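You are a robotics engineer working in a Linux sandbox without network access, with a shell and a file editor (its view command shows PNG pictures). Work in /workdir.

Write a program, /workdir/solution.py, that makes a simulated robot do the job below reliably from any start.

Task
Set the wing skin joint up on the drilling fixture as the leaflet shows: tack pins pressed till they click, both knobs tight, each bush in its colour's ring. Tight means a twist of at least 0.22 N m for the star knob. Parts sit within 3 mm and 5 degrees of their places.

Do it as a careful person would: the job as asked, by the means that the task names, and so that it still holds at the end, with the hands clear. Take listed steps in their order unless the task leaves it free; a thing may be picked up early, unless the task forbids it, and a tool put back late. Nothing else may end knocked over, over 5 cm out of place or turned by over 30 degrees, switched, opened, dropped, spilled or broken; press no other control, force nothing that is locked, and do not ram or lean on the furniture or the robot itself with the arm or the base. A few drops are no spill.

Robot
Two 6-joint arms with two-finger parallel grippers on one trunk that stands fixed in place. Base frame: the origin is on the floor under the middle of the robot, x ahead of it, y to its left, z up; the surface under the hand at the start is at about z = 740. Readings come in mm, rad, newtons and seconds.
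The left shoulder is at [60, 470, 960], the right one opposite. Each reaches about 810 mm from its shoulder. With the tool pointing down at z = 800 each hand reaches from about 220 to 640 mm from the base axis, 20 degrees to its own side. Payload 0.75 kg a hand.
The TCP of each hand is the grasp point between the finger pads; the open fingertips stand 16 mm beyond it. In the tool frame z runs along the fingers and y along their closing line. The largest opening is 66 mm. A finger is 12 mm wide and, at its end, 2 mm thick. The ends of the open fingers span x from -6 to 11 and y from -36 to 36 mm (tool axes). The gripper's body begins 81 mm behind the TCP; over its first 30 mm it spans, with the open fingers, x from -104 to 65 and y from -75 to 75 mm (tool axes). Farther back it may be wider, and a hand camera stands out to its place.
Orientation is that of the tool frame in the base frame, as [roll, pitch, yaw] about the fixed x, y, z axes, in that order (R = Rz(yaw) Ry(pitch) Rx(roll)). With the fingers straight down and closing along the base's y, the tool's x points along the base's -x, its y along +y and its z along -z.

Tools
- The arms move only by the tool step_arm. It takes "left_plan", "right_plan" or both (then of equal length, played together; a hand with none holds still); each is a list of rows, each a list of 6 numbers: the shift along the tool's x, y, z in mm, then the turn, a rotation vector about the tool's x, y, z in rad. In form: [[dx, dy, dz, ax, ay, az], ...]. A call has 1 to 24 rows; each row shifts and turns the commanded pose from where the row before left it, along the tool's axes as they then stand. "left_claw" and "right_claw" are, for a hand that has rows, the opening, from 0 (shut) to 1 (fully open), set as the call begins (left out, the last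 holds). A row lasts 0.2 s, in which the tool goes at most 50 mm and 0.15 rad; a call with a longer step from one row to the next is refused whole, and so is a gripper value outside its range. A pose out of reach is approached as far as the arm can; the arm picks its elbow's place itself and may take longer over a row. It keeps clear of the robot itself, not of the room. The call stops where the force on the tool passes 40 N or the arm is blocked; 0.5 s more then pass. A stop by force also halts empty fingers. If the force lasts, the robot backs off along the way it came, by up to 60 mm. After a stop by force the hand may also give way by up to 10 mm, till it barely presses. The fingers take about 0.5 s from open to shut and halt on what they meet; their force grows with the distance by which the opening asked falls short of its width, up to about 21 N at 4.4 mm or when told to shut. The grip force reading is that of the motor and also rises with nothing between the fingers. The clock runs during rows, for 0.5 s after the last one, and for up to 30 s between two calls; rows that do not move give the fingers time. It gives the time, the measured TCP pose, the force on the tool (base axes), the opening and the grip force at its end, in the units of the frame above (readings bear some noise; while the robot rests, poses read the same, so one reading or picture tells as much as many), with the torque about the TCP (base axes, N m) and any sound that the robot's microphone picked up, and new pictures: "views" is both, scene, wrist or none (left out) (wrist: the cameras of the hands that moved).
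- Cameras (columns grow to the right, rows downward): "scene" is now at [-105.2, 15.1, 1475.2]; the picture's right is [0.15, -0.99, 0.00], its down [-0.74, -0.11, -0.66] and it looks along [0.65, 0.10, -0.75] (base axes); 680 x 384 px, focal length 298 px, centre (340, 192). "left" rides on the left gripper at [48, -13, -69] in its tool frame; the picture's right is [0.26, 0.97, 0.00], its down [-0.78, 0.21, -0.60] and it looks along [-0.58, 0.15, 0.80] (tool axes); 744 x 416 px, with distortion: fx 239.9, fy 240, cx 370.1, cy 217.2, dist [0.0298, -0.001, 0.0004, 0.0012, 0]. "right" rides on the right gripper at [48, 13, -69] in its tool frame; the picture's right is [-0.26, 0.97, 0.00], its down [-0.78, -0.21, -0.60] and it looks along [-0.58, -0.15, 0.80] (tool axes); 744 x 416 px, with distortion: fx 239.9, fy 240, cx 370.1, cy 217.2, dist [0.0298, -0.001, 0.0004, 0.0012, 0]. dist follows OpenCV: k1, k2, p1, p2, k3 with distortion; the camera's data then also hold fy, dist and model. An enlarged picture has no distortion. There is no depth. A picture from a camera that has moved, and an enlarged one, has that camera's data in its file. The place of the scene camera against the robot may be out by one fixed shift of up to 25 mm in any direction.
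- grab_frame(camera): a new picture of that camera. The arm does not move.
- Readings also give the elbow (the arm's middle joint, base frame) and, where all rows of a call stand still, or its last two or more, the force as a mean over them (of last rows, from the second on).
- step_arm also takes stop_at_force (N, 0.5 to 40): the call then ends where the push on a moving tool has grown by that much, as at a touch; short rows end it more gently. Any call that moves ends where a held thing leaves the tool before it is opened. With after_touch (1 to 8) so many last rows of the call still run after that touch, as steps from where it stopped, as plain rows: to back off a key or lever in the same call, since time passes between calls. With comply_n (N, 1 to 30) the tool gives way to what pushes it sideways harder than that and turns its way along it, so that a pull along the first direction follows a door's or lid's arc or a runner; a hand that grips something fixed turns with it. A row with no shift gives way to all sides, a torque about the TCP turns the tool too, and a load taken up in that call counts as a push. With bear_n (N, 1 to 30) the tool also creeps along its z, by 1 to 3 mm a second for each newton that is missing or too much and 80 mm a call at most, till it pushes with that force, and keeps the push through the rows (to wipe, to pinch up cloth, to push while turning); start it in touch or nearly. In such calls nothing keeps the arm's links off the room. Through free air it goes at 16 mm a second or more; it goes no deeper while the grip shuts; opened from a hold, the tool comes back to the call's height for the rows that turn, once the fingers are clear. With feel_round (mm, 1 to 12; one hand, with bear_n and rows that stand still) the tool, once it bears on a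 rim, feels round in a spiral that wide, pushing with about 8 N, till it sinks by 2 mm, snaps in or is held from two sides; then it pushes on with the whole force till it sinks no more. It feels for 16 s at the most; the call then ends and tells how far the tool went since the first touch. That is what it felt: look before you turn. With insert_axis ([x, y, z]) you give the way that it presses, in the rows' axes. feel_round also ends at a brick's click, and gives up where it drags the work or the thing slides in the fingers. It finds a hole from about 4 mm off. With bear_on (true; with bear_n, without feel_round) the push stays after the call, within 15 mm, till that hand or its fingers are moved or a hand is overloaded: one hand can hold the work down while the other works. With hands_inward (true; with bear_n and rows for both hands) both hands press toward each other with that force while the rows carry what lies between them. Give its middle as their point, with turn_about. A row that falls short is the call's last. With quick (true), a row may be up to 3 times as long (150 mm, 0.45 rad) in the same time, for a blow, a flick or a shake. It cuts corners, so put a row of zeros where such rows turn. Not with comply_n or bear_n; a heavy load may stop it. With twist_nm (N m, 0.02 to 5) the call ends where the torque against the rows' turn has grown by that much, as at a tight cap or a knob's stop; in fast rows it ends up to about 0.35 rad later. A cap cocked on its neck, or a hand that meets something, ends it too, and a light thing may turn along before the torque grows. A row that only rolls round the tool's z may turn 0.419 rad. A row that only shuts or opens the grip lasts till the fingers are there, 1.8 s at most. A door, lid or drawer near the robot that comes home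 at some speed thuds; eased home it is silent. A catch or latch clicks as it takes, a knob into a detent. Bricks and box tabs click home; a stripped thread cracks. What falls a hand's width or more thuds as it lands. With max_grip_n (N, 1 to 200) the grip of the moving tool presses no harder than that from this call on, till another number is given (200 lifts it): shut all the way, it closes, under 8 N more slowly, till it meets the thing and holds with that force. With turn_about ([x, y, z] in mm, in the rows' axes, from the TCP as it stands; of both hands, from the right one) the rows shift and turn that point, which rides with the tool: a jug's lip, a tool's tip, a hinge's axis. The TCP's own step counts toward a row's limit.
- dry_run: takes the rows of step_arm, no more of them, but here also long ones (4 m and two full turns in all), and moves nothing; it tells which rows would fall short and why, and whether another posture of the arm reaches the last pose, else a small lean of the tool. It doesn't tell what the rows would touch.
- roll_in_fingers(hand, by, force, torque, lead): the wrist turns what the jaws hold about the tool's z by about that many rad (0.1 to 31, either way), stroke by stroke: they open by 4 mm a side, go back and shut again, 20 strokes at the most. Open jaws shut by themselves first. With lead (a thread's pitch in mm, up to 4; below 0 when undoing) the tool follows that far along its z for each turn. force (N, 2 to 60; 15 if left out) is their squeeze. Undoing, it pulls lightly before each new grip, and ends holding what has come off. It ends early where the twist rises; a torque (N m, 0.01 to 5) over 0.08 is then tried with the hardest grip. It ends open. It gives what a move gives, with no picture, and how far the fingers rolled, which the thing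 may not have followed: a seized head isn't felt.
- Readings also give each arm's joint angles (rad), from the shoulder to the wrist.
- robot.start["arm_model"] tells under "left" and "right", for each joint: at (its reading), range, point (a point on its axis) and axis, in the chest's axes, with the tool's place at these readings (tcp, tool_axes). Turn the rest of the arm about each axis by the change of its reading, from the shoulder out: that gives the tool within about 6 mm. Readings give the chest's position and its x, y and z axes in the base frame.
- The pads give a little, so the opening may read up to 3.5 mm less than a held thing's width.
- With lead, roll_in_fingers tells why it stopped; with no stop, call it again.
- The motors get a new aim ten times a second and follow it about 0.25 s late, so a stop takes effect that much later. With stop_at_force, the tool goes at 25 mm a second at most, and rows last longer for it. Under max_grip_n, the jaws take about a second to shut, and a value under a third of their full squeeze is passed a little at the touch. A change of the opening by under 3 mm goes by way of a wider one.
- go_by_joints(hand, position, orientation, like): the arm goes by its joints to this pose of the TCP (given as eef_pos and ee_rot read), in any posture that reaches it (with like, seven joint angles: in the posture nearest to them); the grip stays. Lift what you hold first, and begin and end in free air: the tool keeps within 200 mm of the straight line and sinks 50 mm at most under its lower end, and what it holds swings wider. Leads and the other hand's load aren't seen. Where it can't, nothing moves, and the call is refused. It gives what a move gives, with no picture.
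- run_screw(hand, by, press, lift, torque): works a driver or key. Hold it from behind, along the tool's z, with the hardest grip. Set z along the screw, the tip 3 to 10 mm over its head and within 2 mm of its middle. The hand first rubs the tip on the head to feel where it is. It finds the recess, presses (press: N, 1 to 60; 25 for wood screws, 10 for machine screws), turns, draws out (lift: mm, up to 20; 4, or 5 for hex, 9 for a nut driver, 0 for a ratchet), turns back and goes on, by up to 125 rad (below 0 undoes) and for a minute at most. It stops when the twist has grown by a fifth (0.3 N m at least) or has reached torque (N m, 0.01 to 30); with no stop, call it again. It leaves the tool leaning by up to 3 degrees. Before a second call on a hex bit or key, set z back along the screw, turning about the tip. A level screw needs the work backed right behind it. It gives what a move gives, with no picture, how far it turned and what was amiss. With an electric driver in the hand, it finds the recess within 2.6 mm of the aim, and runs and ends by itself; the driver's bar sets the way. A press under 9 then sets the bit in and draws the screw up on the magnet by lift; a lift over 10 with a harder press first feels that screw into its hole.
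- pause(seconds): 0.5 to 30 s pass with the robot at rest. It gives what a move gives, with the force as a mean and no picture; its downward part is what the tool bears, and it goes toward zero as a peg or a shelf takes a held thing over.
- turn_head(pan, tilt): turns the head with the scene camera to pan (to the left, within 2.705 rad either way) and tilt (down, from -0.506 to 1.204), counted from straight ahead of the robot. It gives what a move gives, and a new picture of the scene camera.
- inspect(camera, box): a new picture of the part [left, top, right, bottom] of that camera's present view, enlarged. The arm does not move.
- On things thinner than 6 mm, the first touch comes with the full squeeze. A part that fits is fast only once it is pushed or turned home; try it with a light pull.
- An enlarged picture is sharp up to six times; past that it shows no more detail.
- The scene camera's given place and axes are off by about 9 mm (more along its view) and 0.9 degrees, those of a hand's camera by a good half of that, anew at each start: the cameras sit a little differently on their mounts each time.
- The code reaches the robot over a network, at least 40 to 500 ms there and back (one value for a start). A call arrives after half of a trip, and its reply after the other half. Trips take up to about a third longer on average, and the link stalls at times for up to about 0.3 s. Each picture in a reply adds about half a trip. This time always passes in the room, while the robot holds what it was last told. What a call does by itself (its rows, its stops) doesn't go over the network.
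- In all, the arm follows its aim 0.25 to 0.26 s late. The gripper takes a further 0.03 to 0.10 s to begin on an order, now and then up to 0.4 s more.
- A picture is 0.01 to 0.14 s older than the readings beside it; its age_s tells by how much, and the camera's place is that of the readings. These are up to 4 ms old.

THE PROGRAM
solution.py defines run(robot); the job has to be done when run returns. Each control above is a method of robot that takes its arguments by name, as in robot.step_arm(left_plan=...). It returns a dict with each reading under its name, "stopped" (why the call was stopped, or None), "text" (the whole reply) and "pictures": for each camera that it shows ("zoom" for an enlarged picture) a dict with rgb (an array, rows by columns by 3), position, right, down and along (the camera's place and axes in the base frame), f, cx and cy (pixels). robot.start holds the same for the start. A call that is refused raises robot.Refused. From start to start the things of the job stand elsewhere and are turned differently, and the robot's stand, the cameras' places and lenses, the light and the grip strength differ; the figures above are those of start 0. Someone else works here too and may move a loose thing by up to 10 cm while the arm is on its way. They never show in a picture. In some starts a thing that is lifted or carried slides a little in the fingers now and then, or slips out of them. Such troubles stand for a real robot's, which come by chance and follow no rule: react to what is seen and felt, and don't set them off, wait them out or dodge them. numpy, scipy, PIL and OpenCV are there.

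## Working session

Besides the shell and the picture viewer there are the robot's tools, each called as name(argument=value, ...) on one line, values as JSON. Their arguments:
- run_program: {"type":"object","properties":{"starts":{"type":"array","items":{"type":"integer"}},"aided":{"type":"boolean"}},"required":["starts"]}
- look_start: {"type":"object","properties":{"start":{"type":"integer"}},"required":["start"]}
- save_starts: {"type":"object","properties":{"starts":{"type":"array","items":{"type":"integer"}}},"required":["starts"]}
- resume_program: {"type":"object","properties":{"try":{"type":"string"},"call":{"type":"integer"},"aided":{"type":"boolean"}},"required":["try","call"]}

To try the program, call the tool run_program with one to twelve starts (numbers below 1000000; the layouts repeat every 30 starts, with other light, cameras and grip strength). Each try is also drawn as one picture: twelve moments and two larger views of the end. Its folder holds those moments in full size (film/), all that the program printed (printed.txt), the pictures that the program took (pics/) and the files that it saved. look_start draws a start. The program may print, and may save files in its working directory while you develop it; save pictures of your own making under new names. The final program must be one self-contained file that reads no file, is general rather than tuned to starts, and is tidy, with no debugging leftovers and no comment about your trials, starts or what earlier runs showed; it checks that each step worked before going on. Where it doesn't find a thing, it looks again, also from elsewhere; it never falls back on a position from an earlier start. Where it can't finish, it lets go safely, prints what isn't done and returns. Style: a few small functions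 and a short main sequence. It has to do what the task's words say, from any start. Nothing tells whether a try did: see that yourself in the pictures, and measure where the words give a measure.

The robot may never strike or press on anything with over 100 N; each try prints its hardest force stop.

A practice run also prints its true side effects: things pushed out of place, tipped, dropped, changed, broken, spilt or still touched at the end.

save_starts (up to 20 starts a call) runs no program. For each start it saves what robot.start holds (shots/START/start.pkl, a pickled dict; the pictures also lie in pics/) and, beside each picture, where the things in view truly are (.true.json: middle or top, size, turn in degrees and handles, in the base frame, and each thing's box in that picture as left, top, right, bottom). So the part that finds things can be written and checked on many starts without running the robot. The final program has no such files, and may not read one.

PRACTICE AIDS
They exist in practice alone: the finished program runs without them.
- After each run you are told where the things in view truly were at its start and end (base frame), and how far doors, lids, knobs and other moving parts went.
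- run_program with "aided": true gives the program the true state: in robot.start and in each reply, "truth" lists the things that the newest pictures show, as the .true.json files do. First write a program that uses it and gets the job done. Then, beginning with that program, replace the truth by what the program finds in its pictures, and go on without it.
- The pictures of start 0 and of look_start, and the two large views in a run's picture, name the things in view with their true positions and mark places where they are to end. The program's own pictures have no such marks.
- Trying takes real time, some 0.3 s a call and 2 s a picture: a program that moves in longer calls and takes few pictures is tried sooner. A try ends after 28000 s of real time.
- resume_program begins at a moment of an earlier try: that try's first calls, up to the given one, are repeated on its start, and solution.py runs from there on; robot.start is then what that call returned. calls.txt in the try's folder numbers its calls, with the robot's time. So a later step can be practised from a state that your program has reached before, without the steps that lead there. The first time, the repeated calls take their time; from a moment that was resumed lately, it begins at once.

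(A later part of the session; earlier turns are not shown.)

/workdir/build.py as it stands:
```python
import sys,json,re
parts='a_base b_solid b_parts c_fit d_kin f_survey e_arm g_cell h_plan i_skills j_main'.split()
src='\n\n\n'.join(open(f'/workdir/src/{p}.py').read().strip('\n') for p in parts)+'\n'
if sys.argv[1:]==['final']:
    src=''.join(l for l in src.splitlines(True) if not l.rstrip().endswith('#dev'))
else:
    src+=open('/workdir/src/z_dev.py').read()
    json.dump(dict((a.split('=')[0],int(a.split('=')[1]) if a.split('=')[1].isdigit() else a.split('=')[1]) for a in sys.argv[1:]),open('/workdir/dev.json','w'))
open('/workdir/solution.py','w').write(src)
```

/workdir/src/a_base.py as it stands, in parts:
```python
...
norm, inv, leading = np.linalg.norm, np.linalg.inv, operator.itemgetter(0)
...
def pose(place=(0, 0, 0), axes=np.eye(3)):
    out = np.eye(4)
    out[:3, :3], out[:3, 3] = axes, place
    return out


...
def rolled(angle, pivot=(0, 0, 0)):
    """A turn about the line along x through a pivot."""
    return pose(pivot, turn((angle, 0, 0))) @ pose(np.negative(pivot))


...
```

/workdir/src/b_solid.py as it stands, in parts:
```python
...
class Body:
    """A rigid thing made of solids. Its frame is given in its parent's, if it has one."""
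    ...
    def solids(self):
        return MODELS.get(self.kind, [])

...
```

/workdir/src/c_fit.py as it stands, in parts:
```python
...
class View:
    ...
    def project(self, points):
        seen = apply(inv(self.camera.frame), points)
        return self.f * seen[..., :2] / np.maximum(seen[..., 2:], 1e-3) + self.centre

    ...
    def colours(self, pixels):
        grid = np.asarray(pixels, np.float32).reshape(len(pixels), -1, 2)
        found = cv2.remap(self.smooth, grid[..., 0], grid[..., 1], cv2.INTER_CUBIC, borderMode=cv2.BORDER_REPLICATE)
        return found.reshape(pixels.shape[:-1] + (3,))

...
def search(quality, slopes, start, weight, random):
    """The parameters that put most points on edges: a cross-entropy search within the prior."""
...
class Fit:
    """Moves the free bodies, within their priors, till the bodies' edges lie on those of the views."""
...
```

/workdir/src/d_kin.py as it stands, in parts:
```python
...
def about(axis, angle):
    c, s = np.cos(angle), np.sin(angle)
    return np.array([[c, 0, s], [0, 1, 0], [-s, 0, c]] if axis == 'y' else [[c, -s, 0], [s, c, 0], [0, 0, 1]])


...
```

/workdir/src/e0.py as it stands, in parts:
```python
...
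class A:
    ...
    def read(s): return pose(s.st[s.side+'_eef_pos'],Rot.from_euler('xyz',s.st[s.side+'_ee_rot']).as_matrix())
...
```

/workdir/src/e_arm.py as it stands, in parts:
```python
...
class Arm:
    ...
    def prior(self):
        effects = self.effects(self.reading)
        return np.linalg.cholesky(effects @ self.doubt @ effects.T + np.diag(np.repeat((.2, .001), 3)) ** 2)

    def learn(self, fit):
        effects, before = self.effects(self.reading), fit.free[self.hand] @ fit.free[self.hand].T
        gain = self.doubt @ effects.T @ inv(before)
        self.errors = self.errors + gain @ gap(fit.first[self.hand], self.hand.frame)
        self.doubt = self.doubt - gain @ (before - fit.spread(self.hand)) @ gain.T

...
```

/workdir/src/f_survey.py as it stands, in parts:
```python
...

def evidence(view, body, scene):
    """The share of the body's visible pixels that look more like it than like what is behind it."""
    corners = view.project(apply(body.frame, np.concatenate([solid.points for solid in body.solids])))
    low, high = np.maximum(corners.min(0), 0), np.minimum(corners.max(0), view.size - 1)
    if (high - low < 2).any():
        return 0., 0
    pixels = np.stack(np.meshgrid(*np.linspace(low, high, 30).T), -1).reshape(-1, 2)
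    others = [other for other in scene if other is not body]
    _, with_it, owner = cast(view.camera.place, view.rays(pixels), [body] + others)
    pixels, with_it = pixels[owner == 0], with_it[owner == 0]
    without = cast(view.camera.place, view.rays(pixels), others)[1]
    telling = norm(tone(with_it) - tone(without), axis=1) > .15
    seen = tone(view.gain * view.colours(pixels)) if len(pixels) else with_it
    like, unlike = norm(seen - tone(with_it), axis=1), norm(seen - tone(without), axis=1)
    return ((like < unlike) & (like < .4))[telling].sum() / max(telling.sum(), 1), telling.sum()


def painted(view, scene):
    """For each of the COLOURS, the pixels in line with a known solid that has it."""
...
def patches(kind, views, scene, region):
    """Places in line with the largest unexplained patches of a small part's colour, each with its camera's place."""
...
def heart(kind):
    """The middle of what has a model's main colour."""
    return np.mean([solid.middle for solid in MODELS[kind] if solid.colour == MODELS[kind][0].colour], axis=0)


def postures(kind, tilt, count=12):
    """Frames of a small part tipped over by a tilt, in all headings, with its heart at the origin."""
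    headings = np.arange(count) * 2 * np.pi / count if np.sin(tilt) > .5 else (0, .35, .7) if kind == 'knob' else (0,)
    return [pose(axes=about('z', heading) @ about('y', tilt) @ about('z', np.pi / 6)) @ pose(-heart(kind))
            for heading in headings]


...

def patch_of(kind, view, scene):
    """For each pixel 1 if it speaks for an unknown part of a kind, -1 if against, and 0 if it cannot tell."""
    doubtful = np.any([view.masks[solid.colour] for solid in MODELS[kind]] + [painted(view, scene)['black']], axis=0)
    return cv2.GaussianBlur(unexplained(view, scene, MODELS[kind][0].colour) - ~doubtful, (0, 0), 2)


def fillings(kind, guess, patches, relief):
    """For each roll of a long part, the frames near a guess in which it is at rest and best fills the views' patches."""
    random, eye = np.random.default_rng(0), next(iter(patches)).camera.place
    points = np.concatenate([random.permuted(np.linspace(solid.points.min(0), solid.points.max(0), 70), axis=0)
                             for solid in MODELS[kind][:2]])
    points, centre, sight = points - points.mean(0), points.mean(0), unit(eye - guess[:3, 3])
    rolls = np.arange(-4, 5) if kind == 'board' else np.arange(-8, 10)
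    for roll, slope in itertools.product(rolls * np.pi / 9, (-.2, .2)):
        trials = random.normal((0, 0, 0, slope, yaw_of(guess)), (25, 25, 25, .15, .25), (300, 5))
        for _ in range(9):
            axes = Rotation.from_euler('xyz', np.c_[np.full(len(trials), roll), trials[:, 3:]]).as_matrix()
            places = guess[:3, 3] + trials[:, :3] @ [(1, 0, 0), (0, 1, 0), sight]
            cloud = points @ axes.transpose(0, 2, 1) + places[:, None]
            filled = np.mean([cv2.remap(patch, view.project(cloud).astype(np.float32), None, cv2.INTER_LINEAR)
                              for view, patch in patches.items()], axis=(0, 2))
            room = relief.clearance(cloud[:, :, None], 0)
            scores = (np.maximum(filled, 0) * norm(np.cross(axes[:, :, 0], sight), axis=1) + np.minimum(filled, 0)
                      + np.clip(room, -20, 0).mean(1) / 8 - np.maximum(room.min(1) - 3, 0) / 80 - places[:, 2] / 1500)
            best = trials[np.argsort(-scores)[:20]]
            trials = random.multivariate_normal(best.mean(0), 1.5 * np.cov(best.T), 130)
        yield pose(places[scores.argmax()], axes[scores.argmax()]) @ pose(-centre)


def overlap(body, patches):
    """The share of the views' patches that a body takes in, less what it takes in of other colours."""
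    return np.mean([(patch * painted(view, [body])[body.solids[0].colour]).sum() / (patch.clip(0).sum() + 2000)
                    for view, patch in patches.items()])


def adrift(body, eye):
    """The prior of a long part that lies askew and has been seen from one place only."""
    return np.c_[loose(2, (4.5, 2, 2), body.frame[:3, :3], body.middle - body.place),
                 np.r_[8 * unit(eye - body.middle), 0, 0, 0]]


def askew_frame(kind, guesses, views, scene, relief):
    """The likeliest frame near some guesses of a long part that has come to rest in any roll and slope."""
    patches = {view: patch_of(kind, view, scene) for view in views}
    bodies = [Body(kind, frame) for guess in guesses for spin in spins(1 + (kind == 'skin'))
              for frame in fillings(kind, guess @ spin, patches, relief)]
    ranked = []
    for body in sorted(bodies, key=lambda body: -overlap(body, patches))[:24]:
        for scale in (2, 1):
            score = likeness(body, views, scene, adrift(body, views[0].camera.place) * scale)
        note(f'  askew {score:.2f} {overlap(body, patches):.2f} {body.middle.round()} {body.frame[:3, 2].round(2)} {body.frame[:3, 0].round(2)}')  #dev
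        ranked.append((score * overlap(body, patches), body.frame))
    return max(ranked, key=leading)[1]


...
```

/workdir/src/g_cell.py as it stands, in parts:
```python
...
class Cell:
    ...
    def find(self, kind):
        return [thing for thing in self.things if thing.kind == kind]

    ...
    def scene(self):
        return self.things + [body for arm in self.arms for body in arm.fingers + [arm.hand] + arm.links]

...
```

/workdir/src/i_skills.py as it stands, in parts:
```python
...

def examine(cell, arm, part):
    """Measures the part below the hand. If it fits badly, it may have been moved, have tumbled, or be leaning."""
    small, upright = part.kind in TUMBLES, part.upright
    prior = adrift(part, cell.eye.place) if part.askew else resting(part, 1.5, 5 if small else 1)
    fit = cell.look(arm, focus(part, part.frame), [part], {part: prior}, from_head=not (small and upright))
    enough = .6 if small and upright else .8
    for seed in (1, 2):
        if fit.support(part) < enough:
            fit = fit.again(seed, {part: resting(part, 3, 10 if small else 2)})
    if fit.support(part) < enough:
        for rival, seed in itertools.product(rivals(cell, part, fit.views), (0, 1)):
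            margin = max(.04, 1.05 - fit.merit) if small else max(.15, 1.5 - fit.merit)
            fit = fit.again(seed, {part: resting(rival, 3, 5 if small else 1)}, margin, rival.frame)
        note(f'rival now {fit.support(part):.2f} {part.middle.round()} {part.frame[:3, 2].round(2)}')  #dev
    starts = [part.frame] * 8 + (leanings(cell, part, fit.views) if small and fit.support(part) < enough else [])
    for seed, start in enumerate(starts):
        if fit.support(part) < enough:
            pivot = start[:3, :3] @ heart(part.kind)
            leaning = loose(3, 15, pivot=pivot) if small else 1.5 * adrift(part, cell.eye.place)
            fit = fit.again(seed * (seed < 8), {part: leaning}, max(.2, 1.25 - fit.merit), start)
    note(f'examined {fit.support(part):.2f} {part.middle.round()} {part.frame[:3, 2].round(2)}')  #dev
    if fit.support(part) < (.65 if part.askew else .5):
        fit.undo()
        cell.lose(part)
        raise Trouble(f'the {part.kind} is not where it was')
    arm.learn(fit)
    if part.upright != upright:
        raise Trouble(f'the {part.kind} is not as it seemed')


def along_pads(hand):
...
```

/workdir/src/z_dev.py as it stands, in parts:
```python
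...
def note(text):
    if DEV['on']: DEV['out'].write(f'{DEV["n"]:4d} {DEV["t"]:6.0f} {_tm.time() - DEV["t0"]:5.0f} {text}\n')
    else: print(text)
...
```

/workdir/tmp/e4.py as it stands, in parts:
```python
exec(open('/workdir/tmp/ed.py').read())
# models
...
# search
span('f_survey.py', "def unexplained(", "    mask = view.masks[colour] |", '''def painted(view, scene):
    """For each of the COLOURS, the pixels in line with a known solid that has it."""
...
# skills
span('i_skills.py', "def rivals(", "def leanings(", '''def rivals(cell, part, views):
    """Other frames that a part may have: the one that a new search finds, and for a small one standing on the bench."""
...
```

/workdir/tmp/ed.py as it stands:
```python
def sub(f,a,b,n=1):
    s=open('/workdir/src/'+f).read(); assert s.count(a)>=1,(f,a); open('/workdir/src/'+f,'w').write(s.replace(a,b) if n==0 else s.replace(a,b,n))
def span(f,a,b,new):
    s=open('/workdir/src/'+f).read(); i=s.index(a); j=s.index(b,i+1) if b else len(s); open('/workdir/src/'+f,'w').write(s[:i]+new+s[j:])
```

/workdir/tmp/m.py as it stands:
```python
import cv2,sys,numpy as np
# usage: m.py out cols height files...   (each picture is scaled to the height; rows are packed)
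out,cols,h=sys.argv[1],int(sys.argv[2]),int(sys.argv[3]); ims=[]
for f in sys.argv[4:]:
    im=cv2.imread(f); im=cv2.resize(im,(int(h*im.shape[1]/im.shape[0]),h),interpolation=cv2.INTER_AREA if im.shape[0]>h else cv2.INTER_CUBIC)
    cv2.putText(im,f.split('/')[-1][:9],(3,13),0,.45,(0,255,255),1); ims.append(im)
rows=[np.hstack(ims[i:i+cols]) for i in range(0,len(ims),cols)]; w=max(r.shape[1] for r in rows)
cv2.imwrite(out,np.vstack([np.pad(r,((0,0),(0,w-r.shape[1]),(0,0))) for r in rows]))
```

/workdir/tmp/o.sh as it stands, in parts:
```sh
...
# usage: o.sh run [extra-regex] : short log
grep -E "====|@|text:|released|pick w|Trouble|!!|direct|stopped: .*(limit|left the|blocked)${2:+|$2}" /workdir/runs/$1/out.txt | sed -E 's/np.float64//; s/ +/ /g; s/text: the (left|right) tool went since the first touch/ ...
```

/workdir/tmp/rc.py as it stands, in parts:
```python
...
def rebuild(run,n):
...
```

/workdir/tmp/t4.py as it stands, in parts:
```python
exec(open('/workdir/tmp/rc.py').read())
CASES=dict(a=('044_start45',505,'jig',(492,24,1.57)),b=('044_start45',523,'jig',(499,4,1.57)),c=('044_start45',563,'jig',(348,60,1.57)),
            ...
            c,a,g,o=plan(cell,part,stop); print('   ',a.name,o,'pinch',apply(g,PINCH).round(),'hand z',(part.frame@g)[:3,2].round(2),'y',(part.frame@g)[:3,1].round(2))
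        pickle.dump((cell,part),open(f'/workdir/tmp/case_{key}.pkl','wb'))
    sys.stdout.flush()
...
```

```bash
cd /workdir && cat > tmp/e.py <<'EOF'
exec(open('/workdir/tmp/ed.py').read())
sub('i_skills.py','''def examine(cell, arm, part):''','''def tell_sides_apart(cell, jig, views):
    """The jig has the same shape from both sides, so its painted rings have to tell which is its top."""
    twin = Body('jig', jig.frame @ rolled(np.pi, heart('jig')))
    votes = [[evidence(view, body, cell.scene() + [twin]) for view in views] for body in (jig, twin)]
    as_it_is, turned_over = (sum((share - .3) * count for share, count in vote) for vote in votes)
    note(f'sides {as_it_is:.0f} {turned_over:.0f}')  #dev
    if turned_over > as_it_is:
        jig.frame = twin.frame


def examine(cell, arm, part):''')
sub('i_skills.py','''    arm.learn(fit)
    if part.upright != upright:
''','''    arm.learn(fit)
    if part.kind == 'jig':
        tell_sides_apart(cell, part, fit.views)
    if part.upright != upright:
''')
sub('f_survey.py','def fillings(kind, guess, patches, relief):\n    """For each roll of a long part, the frames near a guess in which it is at rest and best fills the views\' patches."""',
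 'def fillings(kind, guess, signs, relief):\n    """For each roll of a long part, the frames near a guess in which it is at rest and takes in most signs of it."""')
sub('f_survey.py','''[cv2.remap(patch, view.project(cloud).astype(np.float32), None, cv2.INTER_LINEAR)
                              for view, patch in patches.items()]''','''[cv2.remap(sign, view.project(cloud).astype(np.float32), None, cv2.INTER_LINEAR)
                              for view, sign in signs.items()]''')
span('f_survey.py','def overlap(','def adrift(','''def overlap(body, signs):
    """The share of the views' signs of it that a body takes in, less what it takes in of other colours."""
    return np.mean([(sign * painted(view, [body])[body.solids[0].colour]).sum() / (sign.clip(0).sum() + 2000)
                    for view, sign in signs.items()])


''')
sub('f_survey.py','def patch_of(','def signs_of(')
sub('f_survey.py','def askew_frame(kind, guesses, views,','def askew_frame(kind, starts, views,')
sub('f_survey.py','The likeliest frame near some guesses of a long part that has come to rest in any roll and slope.','The likeliest frame, near some others, of a long part that has come to rest in any roll and slope.')
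sub('f_survey.py','patches = {view: patch_of(kind, view, scene)','signs = {view: signs_of(kind, view, scene)')
sub('f_survey.py','for guess in guesses for spin','for start in starts for spin')
sub('f_survey.py','fillings(kind, guess @ spin, patches, relief)','fillings(kind, start @ spin, signs, relief)')
sub('f_survey.py','-overlap(body, patches))','-overlap(body, signs))')
sub('f_survey.py','{overlap(body, patches):.2f}','{overlap(body, signs):.2f}')
sub('f_survey.py','score * overlap(body, patches)','score * overlap(body, signs)')
sub('f_survey.py',"    headings = np.arange(count)","    yaws = np.arange(count)")
sub('f_survey.py',"""    return [pose(axes=about('z', heading) @ about('y', tilt) @ about('z', np.pi / 6)) @ pose(-heart(kind))
            for heading in headings]""","""    return [pose(axes=about('z', yaw) @ about('y', tilt) @ about('z', np.pi / 6)) @ pose(-heart(kind)) for yaw in yaws]""")
EOF
cat tmp/ed.py; python tmp/e.py && python build.py && sed -i "s/        pickle.dump((cell,part)/        del cell.look,cell.view,arm.learn; pickle.dump((cell,part)/" tmp/t4.py && export OMP_NUM_THREADS=1 && (timeout 550 python tmp/t4.py abc > tmp/o1.txt 2>&1 & timeout 550 python tmp/t4.py defg > tmp/o2.txt 2>&1; wait); cat tmp/o1.txt tmp/o2.txt
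```

```text
def sub(f,a,b,n=1):
    s=open('/workdir/src/'+f).read(); assert s.count(a)>=1,(f,a); open('/workdir/src/'+f,'w').write(s.replace(a,b) if n==0 else s.replace(a,b,n))
def span(f,a,b,new):
    s=open('/workdir/src/'+f).read(); i=s.index(a); j=s.index(b,i+1) if b else len(s); open('/workdir/src/'+f,'w').write(s[:i]+new+s[j:])
Traceback (most recent call last):
  File "/workdir/tmp/t4.py", line 20, in <module>
    score,part=search_for(cell,kind,[views[1]],True)
               ~~~~~~~~~~^^^^^^^^^^^^^^^^^^^^^^^^^^^
  File "<string>", line 1148, in search_for
  File "<string>", line 1133, in candidates
  File "<string>", line 1142, in near_last_seen
  File "<string>", line 800, in askew_frame
  File "<string>", line 763, in fillings
TypeError: 'function' object is not iterable
Traceback (most recent call last):
  File "/workdir/tmp/t4.py", line 20, in <module>
    score,part=search_for(cell,kind,[views[1]],True)
               ~~~~~~~~~~^^^^^^^^^^^^^^^^^^^^^^^^^^^
  File "<string>", line 1148, in search_for
  File "<string>", line 1133, in candidates
  File "<string>", line 1142, in near_last_seen
  File "<string>", line 800, in askew_frame
  File "<string>", line 763, in fillings
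TypeError: 'function' object is not iterable
```

```bash
cd /workdir && sed -i 's/next(iter(patches))/next(iter(signs))/' src/f_survey.py && python build.py && export OMP_NUM_THREADS=1 && (timeout 550 python tmp/t4.py abc > tmp/o1.txt 2>&1 & timeout 550 python tmp/t4.py defg > tmp/o2.txt 2>&1; wait); cat tmp/o1.txt tmp/o2.txt
```

```text
a 044_start45 505 jig search 0.43 [499.  25. 825.] [0.22 0.02 0.97] 6s
  maybe 0.06 [556.  36. 747.] [0. 0. 1.]
  maybe 0.09 [491.  25. 825.] [-0.01 -0.    1.  ]
  maybe -0.08 [556.  36. 745.] [ 0.  0. -1.]
  maybe 0.13 [492.  31. 823.] [ 0.01 -0.03 -1.  ]
  maybe 0.28 [558.  80. 747.] [0. 0. 1.]
  maybe -0.13 [556.  80. 745.] [ 0. -0. -1.]
  maybe 0.01 [571.  32. 747.] [0. 0. 1.]
  maybe 0.43 [499.  25. 825.] [0.22 0.02 0.97]
  maybe 0.14 [571.  32. 745.] [-0.    0.02 -1.  ]
  maybe 0.27 [501.  26. 823.] [-0.16 -0.   -0.99]
  maybe 0.18 [510.  28. 803.] [-0.97 -0.01 -0.25]
  examine [494.  24. 824.] [0.38 0.   0.93] 0s
examined 0.90 [494.  24. 824.] [0.38 0.   0.93]
OK 0.90
sides 32 0
  plan 12.4 [345.148   0.005 740.   ] 0s
    left 66.0 pinch [0. 0. 1.] hand z [-0.12 -0.48 -0.87] y [ 0.99 -0.   -0.14]
b 044_start45 523 jig search 0.76 [476.  32. 840.] [-0.74  0.   -0.67] 5s
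  maybe 0.76 [476.  32. 840.] [-0.74  0.   -0.67]
  examine [484.  32. 834.] [0.76 0.   0.66] 7s
rival now 0.71 [471.  33. 846.] [-0.74  0.   -0.68]
examined 0.88 [482.  32. 832.] [-0.76 -0.   -0.66]
OK 0.88
sides 0 0
  plan 43.1 [375.148 -29.995 740.   ] 1s
    left 28.0 pinch [-0. 20.  6.] hand z [ 0.45  0.04 -0.89] y [0.89 0.01 0.45]
c 044_start45 563 jig search 0.78 [347.  78. 744.] [-0.01 -0.   -1.  ] 0s
  maybe 0.61 [347.  78. 747.] [0. 0. 1.]
  maybe 0.78 [347.  78. 744.] [-0.01 -0.   -1.  ]
  examine [348.  78. 743.] [-0.  0. -1.] 0s
examined 0.96 [348.  78. 743.] [-0.  0. -1.]
OK 0.96
sides -0 -38
  plan inf None 0s
d 044_start36 526 jig search 0.43 [ 496. -176.  796.] [ 0.72 -0.18  0.67] 4s
  maybe 0.43 [ 496. -176.  796.] [ 0.72 -0.18  0.67]
  examine [ 482. -167.  814.] [ 0.72 -0.18  0.67] 0s
examined 0.84 [ 482. -167.  814.] [ 0.72 -0.18  0.67]
OK 0.84
sides 0 0
  plan 37.7 [ 328.122 -210.827  740.   ] 1s
    right 66.0 pinch [-20.   0.   1.] hand z [-0.46  0.38 -0.8 ] y [-0.81  0.18  0.55]
e 044_start44 209 skin search 0.18 [555. 116. 785.] [-0.73 -0.02 -0.68] 4s
  maybe 0.18 [555. 116. 785.] [-0.73 -0.02 -0.68]
  examine [555. 116. 785.] [-0.73 -0.02 -0.68] 7s
rival now 0.24 [559. 117. 784.] [-0.74 -0.06 -0.67]
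examined 0.24 [559. 117. 784.] [-0.74 -0.06 -0.67]
!! the skin is not where it was
f 044_start44 95 board search 0.87 [498.  58. 775.] [-0.   -0.05  1.  ] 0s
  maybe 0.55 [521.  56. 748.] [0. 0. 1.]
  maybe 0.87 [498.  58. 775.] [-0.   -0.05  1.  ]
  examine [503.  58. 770.] [-0.02 -0.11  0.99] 3s
rival now 0.76 [497.  58. 776.] [ 0.   -0.06  1.  ]
examined 0.97 [503.  58. 770.] [-0.02 -0.11  0.99]
OK 0.97
  plan 2.1 [524.861 535.962 740.   ] 0s
    left 66.0 pinch [-0.  0. 10.] hand z [-0.   -0.24 -0.97] y [ 1.   -0.06  0.01]
g 043_start36 483 jig search 0.7 [ 455. -195.  818.] [-0.74  0.22  0.64] 6s
  maybe 0.12 [ 462. -178.  823.] [ 0.03 -0.02 -1.  ]
  maybe 0.19 [ 465. -180.  813.] [-0.03 -0.01 -1.  ]
  maybe 0.17 [ 464. -182.  816.] [0.03 0.   1.  ]
  maybe 0.11 [ 460. -183.  825.] [-0.06  0.03  1.  ]
  maybe -0.30 [ 532. -200.  747.] [0. 0. 1.]
  maybe -0.13 [ 532. -200.  745.] [ 0.01  0.   -1.  ]
  maybe -0.13 [547.  26. 799.] [-0.01 -0.02  1.  ]
  maybe -0.01 [548.  28. 797.] [ 0.01  0.02 -1.  ]
  maybe 0.04 [523.  27. 825.] [ 0.04 -0.06  1.  ]
  maybe 0.06 [522.  25. 823.] [-0.04  0.06 -1.  ]
  maybe -0.30 [592.  32. 747.] [0. 0. 1.]
  maybe -0.13 [592.  32. 745.] [ 0.   -0.01 -1.  ]
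  maybe 0.02 [514.  -4. 822.] [-0.07  0.02 -1.  ]
  maybe -0.02 [536.  -3. 800.] [-0.04  0.   -1.  ]
  maybe -0.02 [523.  -5. 814.] [-0.04  0.01 -1.  ]
  maybe -0.20 [536.  -3. 802.] [0.04 0.   1.  ]
  maybe -0.04 [514.  -6. 825.] [-0.   -0.02  1.  ]
  maybe -0.09 [523.  -7. 816.] [ 0.04 -0.01  1.  ]
  maybe -0.30 [591.  -2. 747.] [0. 0. 1.]
  maybe -0.13 [592.  -4. 745.] [ 0.01  0.01 -1.  ]
  maybe 0.70 [ 455. -195.  818.] [-0.74  0.22  0.64]
  examine [ 467. -197.  805.] [-0.75  0.1   0.65] 0s
examined 0.95 [ 467. -197.  805.] [-0.75  0.1   0.65]
OK 0.95
sides 36 0
  plan 35.5 [328.241  -0.763 740.   ] 0s
    right 66.0 pinch [20.  0.  1.] hand z [ 0.58 -0.04 -0.81] y [-0.79  0.24 -0.57]
```

```bash
cd /workdir && python tmp/m.py tmp/o.jpg 1 417 runs/044_start45/dbg/0523.jpg runs/044_start36/dbg/0526.jpg runs/044_start44/dbg/0209.jpg; OMP_NUM_THREADS=1 python tmp/t4.py e v | head -40
```

```text
e 044_start44 209 skin search 0.18 [555. 116. 785.] [-0.73 -0.02 -0.68] 4s
  askew 0.17 0.12 [552. 117. 799.] [0.7  0.03 0.72] [ 0.21  0.95 -0.25]
  askew 0.42 -0.01 [554. 120. 790.] [0.72 0.02 0.7 ] [ 0.23  0.94 -0.26]
  askew 0.31 -0.03 [536. 115. 796.] [-0.73  0.01 -0.69] [ 0.3   0.91 -0.3 ]
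  askew 0.18 -0.02 [536. 115. 798.] [-0.73 -0.01 -0.69] [-0.4  -0.8   0.44]
  askew 0.11 -0.18 [532. 120. 793.] [ 0.7  -0.09  0.71] [-0.4  -0.87  0.29]
  askew 0.50 0.01 [550. 111. 794.] [-0.74 -0.07 -0.67] [-0.01 -0.99  0.11]
  askew 0.24 0.05 [586. 114. 769.] [0.5  0.02 0.86] [-0.08 -0.99  0.07]
  askew 0.49 0.12 [556. 117. 785.] [-0.73 -0.03 -0.68] [ 0.13  0.98 -0.18]
  askew 0.37 0.05 [572. 123. 778.] [-0.44 -0.05 -0.9 ] [-0.08 -0.99  0.09]
  askew 0.26 0.05 [503. 167. 797.] [ 0.41 -0.9   0.14] [-0.9  -0.38  0.2 ]
  askew 0.02 -0.20 [527. 118. 788.] [-0.7   0.09 -0.7 ] [-0.33 -0.92  0.21]
  askew 0.00 0.02 [406. 211. 793.] [0.83 0.26 0.49] [-0.23  0.96 -0.12]
  askew 0.12 -0.15 [566. 116. 788.] [-0.99 -0.11  0.04] [-0.09  0.96  0.26]
  askew 0.37 0.07 [561. 131. 788.] [-0.3  -0.19 -0.94] [-0.39 -0.87  0.3 ]
  askew 0.07 -0.01 [519. 152. 803.] [ 0.72 -0.44  0.54] [-0.66 -0.68  0.32]
  askew 0.12 -0.12 [415. 201. 793.] [-0.32 -0.03 -0.95] [ 0.31 -0.95 -0.08]
  askew 0.04 -0.00 [466. 184. 807.] [0.36 0.75 0.55] [-0.9   0.43  0.  ]
  askew 0.00 0.00 [481. 133. 803.] [-0.75 -0.64  0.17] [ 0.66 -0.76  0.02]
  askew 0.00 0.00 [426. 188. 792.] [-0.89 -0.42 -0.17] [ 0.39 -0.91  0.15]
  askew 0.00 0.00 [436. 179. 791.] [-0.59 -0.79 -0.17] [ 0.79 -0.61  0.09]
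  askew 0.00 0.00 [422. 190. 792.] [-0.8  -0.33 -0.5 ] [ 0.31 -0.94  0.13]
  askew 0.00 0.00 [537.  65. 784.] [-0.56 -0.33 -0.76] [ 0.66 -0.73 -0.17]
  askew 0.00 0.00 [468. 146. 784.] [-0.66 -0.57 -0.5 ] [-0.6   0.79 -0.1 ]
  askew 0.00 0.00 [540. 115. 774.] [ 0.04 -0.05  1.  ] [-0.67  0.74  0.07]
  maybe 0.18 [555. 116. 785.] [-0.73 -0.02 -0.68]
  examine [555. 116. 785.] [-0.73 -0.02 -0.68] 7s
  askew 0.08 -0.11 [550. 195. 792.] [ 0.77 -0.06  0.63] [-0.4  -0.82  0.41]
  askew 0.13 -0.04 [566. 173. 781.] [-0.62  0.64 -0.45] [-0.76 -0.64  0.15]
  askew 0.07 -0.05 [533. 173. 805.] [ 0.75 -0.07  0.66] [-0.42 -0.82  0.39]
  askew 0.03 -0.04 [539. 154. 797.] [ 0.78 -0.6   0.19] [ 0.63  0.75 -0.22]
  askew 0.09 -0.12 [536. 158. 778.] [ 0.81 -0.44  0.39] [ 0.57  0.75 -0.33]
  askew 0.14 -0.13 [568. 167. 786.] [-0.45  0.1  -0.89] [-0.64 -0.73  0.25]
  askew 0.05 -0.13 [582. 208. 777.] [ 0.73 -0.49  0.48] [-0.64 -0.74  0.22]
  askew 0.07 -0.15 [545. 162. 810.] [-0.51  0.2  -0.84] [-0.65 -0.73  0.22]
  askew 0.08 -0.07 [545. 154. 795.] [-0.47  0.81  0.34] [-0.8  -0.56  0.21]
  askew 0.04 -0.06 [565. 185. 801.] [-0.7   0.46 -0.55] [-0.66 -0.71  0.26]
  askew 0.04 -0.32 [548. 189. 816.] [-0.87  0.29 -0.4 ] [ 0.46  0.8  -0.4 ]
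  askew 0.05 -0.43 [470. 163. 846.] [-0.37 -0.37 -0.86] [ 0.24 -0.93  0.29]
  askew 0.16 -0.09 [584. 178. 769.] [-0.4   0.79  0.47] [-0.83 -0.53  0.18]
```

View /workdir/tmp/o.jpg

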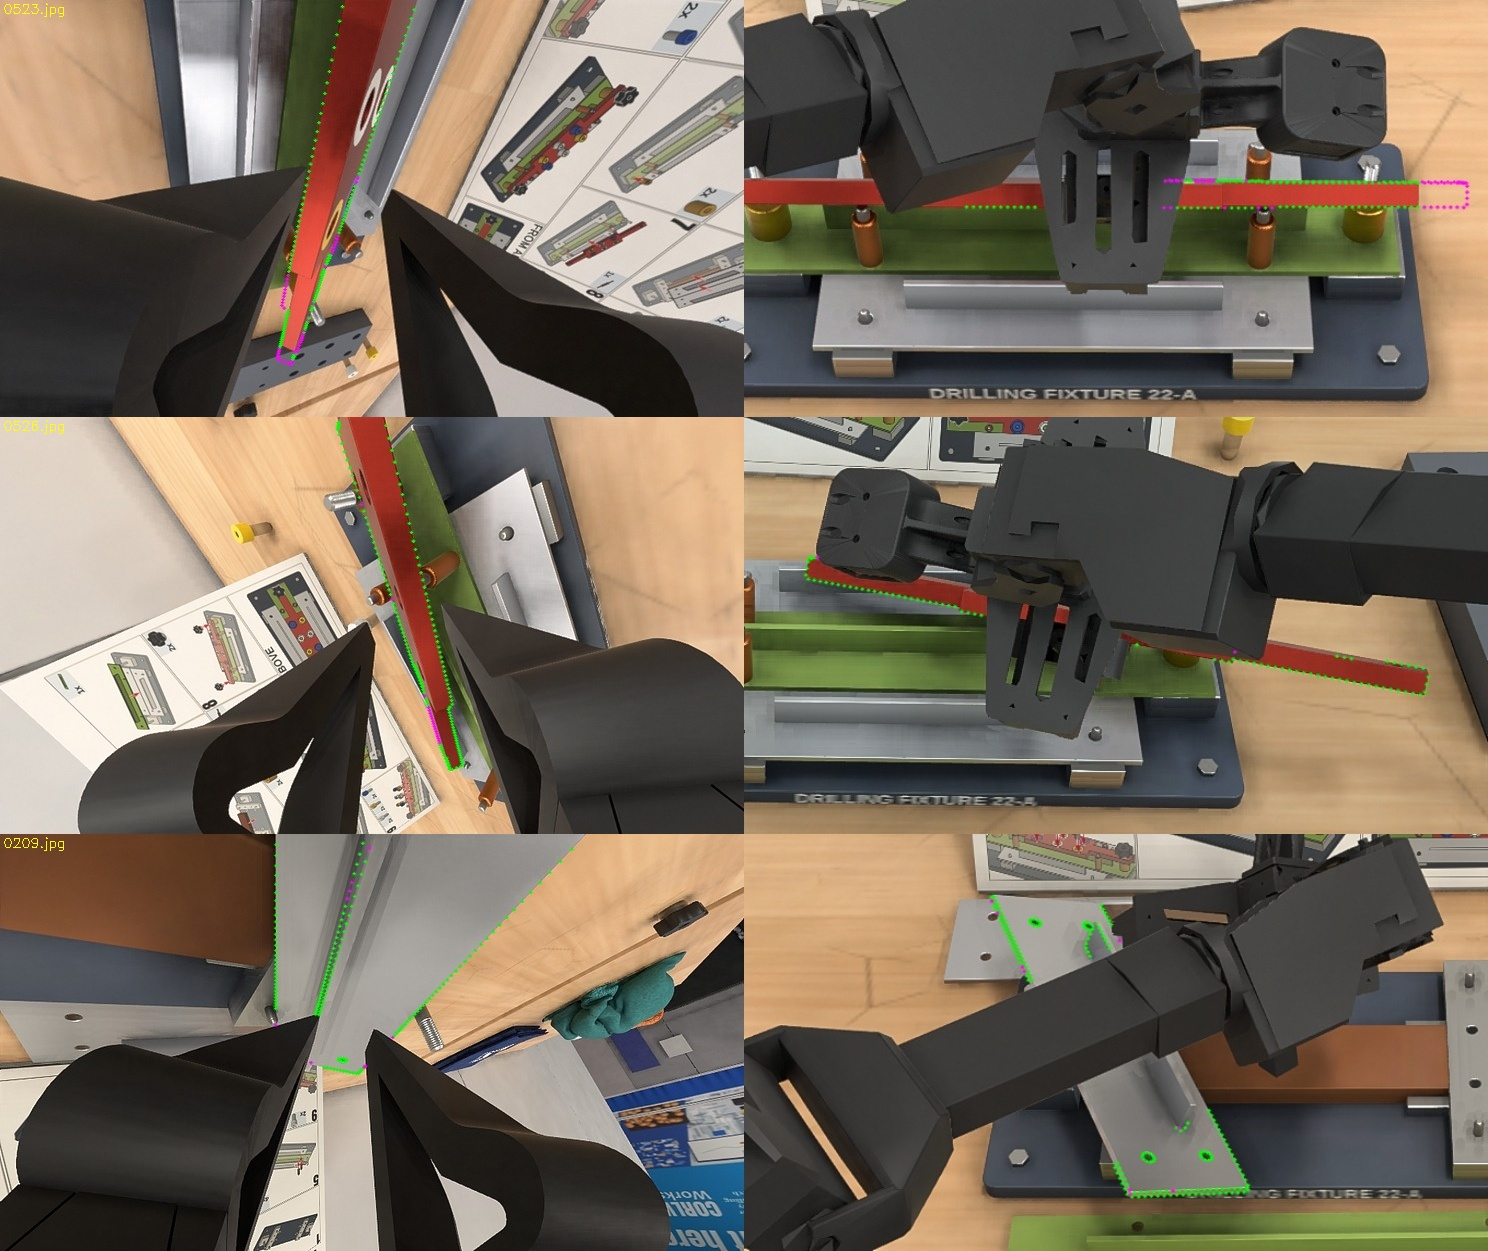

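```bash
cd /workdir && cat > tmp/e.py <<'EOF'
exec(open('/workdir/tmp/ed.py').read())
sub('f_survey.py','def evidence(view, body, scene):','def evidence(view, body, scene, grid=30):')
sub('f_survey.py','np.linspace(low, high, 30)','np.linspace(low, high, grid)')
sub('i_skills.py','cell.scene() + [twin]) for view','cell.scene() + [twin], 150) for view')
EOF
python tmp/e.py; python build.py; export OMP_NUM_THREADS=1
cat > tmp/t5.py <<'EOF'
exec(open('/workdir/tmp/rc.py').read())
import re
show=lambda f:0
for d in sorted(glob.glob('/workdir/runs/0[34]*'))[::-1][int(sys.argv[1])::2][2:16]:
    run=os.path.basename(d)
    try: lines=open(d+'/out.txt').read().split('\n')
    except Exception: continue
    for i,l in enumerate(lines):
        m=re.search(r'==== (jig) \[ *([-\d.]+) +([-\d.]+) +([-\d.]+)',l)
        if not m: continue
        n=next(int(k.split()[0]) for k in lines[i:] if ' look jig' in k); was=next(k for k in lines[i:] if ' look jig' in k)
        try: cell,views,arm=rebuild(run,n)
        except Exception as e: print(run,'skip',repr(e)[:50]); break
        part=cell.find('jig')[0]
        if norm(part.place-np.array(m.groups()[1:],float))>5: break
        cell.look=lambda arm,points,bodies,free=(),from_head=False: Fit(views,bodies,cell.scene(),{arm.hand:arm.prior(),**dict(free)})
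        out=[]; note=lambda t: out.append(t) if 'askew' not in t else 0
        try: examine(cell,arm,part)
        except Trouble as e: out.append(f'!! {e}')
        twin = Body('jig', part.frame @ rolled(np.pi, heart('jig')))
        print(run,n,was[17:],out,[np.round(evidence(v,part,cell.scene()+[twin],150),2) for v in views],flush=True)
        break
EOF
(timeout 550 python tmp/t4.py bd > tmp/o1.txt 2>&1; timeout 400 python tmp/t5.py 0 >> tmp/o1.txt 2>&1) & timeout 550 python tmp/t5.py 1 > tmp/o2.txt 2>&1; wait; cat tmp/o1.txt tmp/o2.txt
```

```text
b 044_start45 523 jig search 0.76 [476.  32. 840.] [-0.74  0.   -0.67] 5s
  maybe 0.76 [476.  32. 840.] [-0.74  0.   -0.67]
  examine [484.  32. 834.] [0.76 0.   0.66] 7s
rival now 0.71 [471.  33. 846.] [-0.74  0.   -0.68]
examined 0.88 [482.  32. 832.] [-0.76 -0.   -0.66]
OK 0.88
sides -2 3
  plan 43.1 [375.148 -29.995 740.   ] 1s
    left 28.0 pinch [-0. 20.  6.] hand z [ 0.45  0.04 -0.89] y [0.89 0.01 0.45]
d 044_start36 526 jig search 0.43 [ 496. -176.  796.] [ 0.72 -0.18  0.67] 4s
  maybe 0.43 [ 496. -176.  796.] [ 0.72 -0.18  0.67]
  examine [ 480. -167.  812.] [-0.72  0.18 -0.67] 0s
examined 0.84 [ 482. -167.  814.] [ 0.72 -0.18  0.67]
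OK 0.84
sides -1 -0
  plan 44.4 [ 328.122 -210.827  740.   ] 0s
    right 28.0 pinch [ -0. -20.   6.] hand z [ 0.46 -0.09 -0.88] y [-0.86  0.21 -0.47]
042_start37 485  look jig 0.96/739 |x| 1.6 ['examined 0.90 [ 480. -207.  747.] [0. 0. 1.]', 'sides 1392 0'] [array([   0.92, 1417.  ]), array([  0.91, 837.  ])]
042_start35 440  look jig 0.95/776 |x| 1.7 ['examined 0.93 [ 442. -191.  747.] [0. 0. 1.]', 'sides 1414 -0'] [array([   0.94, 1370.  ]), array([  0.9, 915. ])]
041_start34 504  look jig 0.93/778 |x| 1.9 ['examined 0.90 [ 471. -199.  747.] [0. 0. 1.]', 'sides 1423 -1'] [array([   0.83, 1841.  ]), array([  0.84, 840.  ])]
041_start12 491  look jig 0.95/493 |x| 1.2 ['examined 0.88 [ 457. -141.  747.] [0. 0. 1.]', 'sides 472 0'] [array([  0.79, 894.  ]), array([ 0.72, 80.  ])]
040_start18 546  look jig 0.96/799 |x| 1.2 ['examined 0.93 [ 464. -263.  747.] [0. 0. 1.]', 'sides 1841 0'] [array([   0.96, 2470.  ]), array([  0.88, 366.  ])]
039_start8 583  look jig 0.97/750 |x| 2.7 ['examined 0.86 [ 445. -134.  747.] [0. 0. 1.]', 'sides 1385 0'] [array([   0.93, 1917.  ]), array([  0.78, 367.  ])]
039_start14 509  look jig 0.94/793 |x| 0.9 ['examined 0.91 [ 514. -220.  747.] [0. 0. 1.]', 'sides 1699 -0'] [array([   0.92, 1567.  ]), array([   0.94, 1137.  ])]
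037_start7 637  look jig 0.95/825 |x| 1.8 ['examined 0.91 [ 469. -171.  747.] [0. 0. 1.]', 'sides 1877 -1'] [array([   0.94, 2095.  ]), array([  0.95, 825.  ])]
037_start3 691  look jig 0.96/795 |x| 1.5 ['examined 0.91 [ 458. -215.  747.] [0. 0. 1.]', 'sides 1561 -0'] [array([   0.93, 1469.  ]), array([   0.91, 1040.  ])]
036_start4 499  look jig 0.98/557 |x| 1.9 ['examined 0.97 [ 477. -211.  747.] [0. 0. 1.]', 'sides 1207 0'] [array([   0.95, 1863.  ])]
036_start10 skip FileNotFoundError(2, 'No such file or directory')
034_start2 419  look jig 0.98/492 |x| 0.4 ['examined 0.95 [ 411. -263.  747.] [0. 0. 1.]', 'sides 1026 -0'] [array([   0.91, 1682.  ])]
042_start41 446  look jig 0.98/703 |x| 0.8 ['examined 0.90 [ 381. -189.  747.] [0. 0. 1.]', 'sides 1115 -0'] [array([   0.93, 1485.  ]), array([  0.89, 308.  ])]
042_start36 459  look jig 0.98/820 |x| 1.1 ['examined 0.96 [ 442. -312.  747.] [0. 0. 1.]', 'sides 1664 -1'] [array([   0.95, 1894.  ]), array([  0.9, 719. ])]
041_start40 447  look jig 0.96/817 |x| 2.8 ['examined 0.95 [ 475. -266.  747.] [0. 0. 1.]', 'sides 1756 -0'] [array([   0.95, 2332.  ]), array([  0.94, 380.  ])]
041_start33 420  look jig 0.96/781 |x| 1.6 ['examined 0.93 [ 476. -227.  747.] [0. 0. 1.]', 'sides 1599 -1'] [array([   0.92, 1585.  ]), array([   0.88, 1078.  ])]
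040_start19 435  look jig 0.94/811 |x| 1.7 ['examined 0.94 [ 543. -205.  747.] [0. 0. 1.]', 'sides 1538 0'] [array([   0.92, 1477.  ]), array([   0.89, 1073.  ])]
040_start17 452  look jig 0.97/873 |x| 1.5 ['examined 0.93 [ 503. -143.  747.] [0. 0. 1.]', 'sides 1812 -0'] [array([   0.92, 1459.  ]), array([   0.87, 1587.  ])]
039_start9 532  look jig 0.96/794 |x| 1.1 ['examined 0.95 [ 490. -295.  747.] [0. 0. 1.]', 'sides 1524 0'] [array([   0.96, 1794.  ]), array([  0.91, 557.  ])]
039_start15 444  look jig 0.96/824 |x| 1.9 ['examined 0.92 [ 445. -197.  747.] [0. 0. 1.]', 'sides 1642 0'] [array([   0.92, 1667.  ]), array([   0.91, 1001.  ])]
037_start6 502  look jig 0.96/744 |x| 1.3 ['examined 0.96 [ 459. -313.  747.] [0. 0. 1.]', 'sides 1310 -0'] [array([   0.94, 1410.  ]), array([  0.91, 669.  ])]
036_start5 439  look jig 0.97/518 |x| 1.4 ['examined 0.98 [ 447. -201.  747.] [0. 0. 1.]', 'sides 915 -0'] [array([   0.92, 1486.  ])]
```

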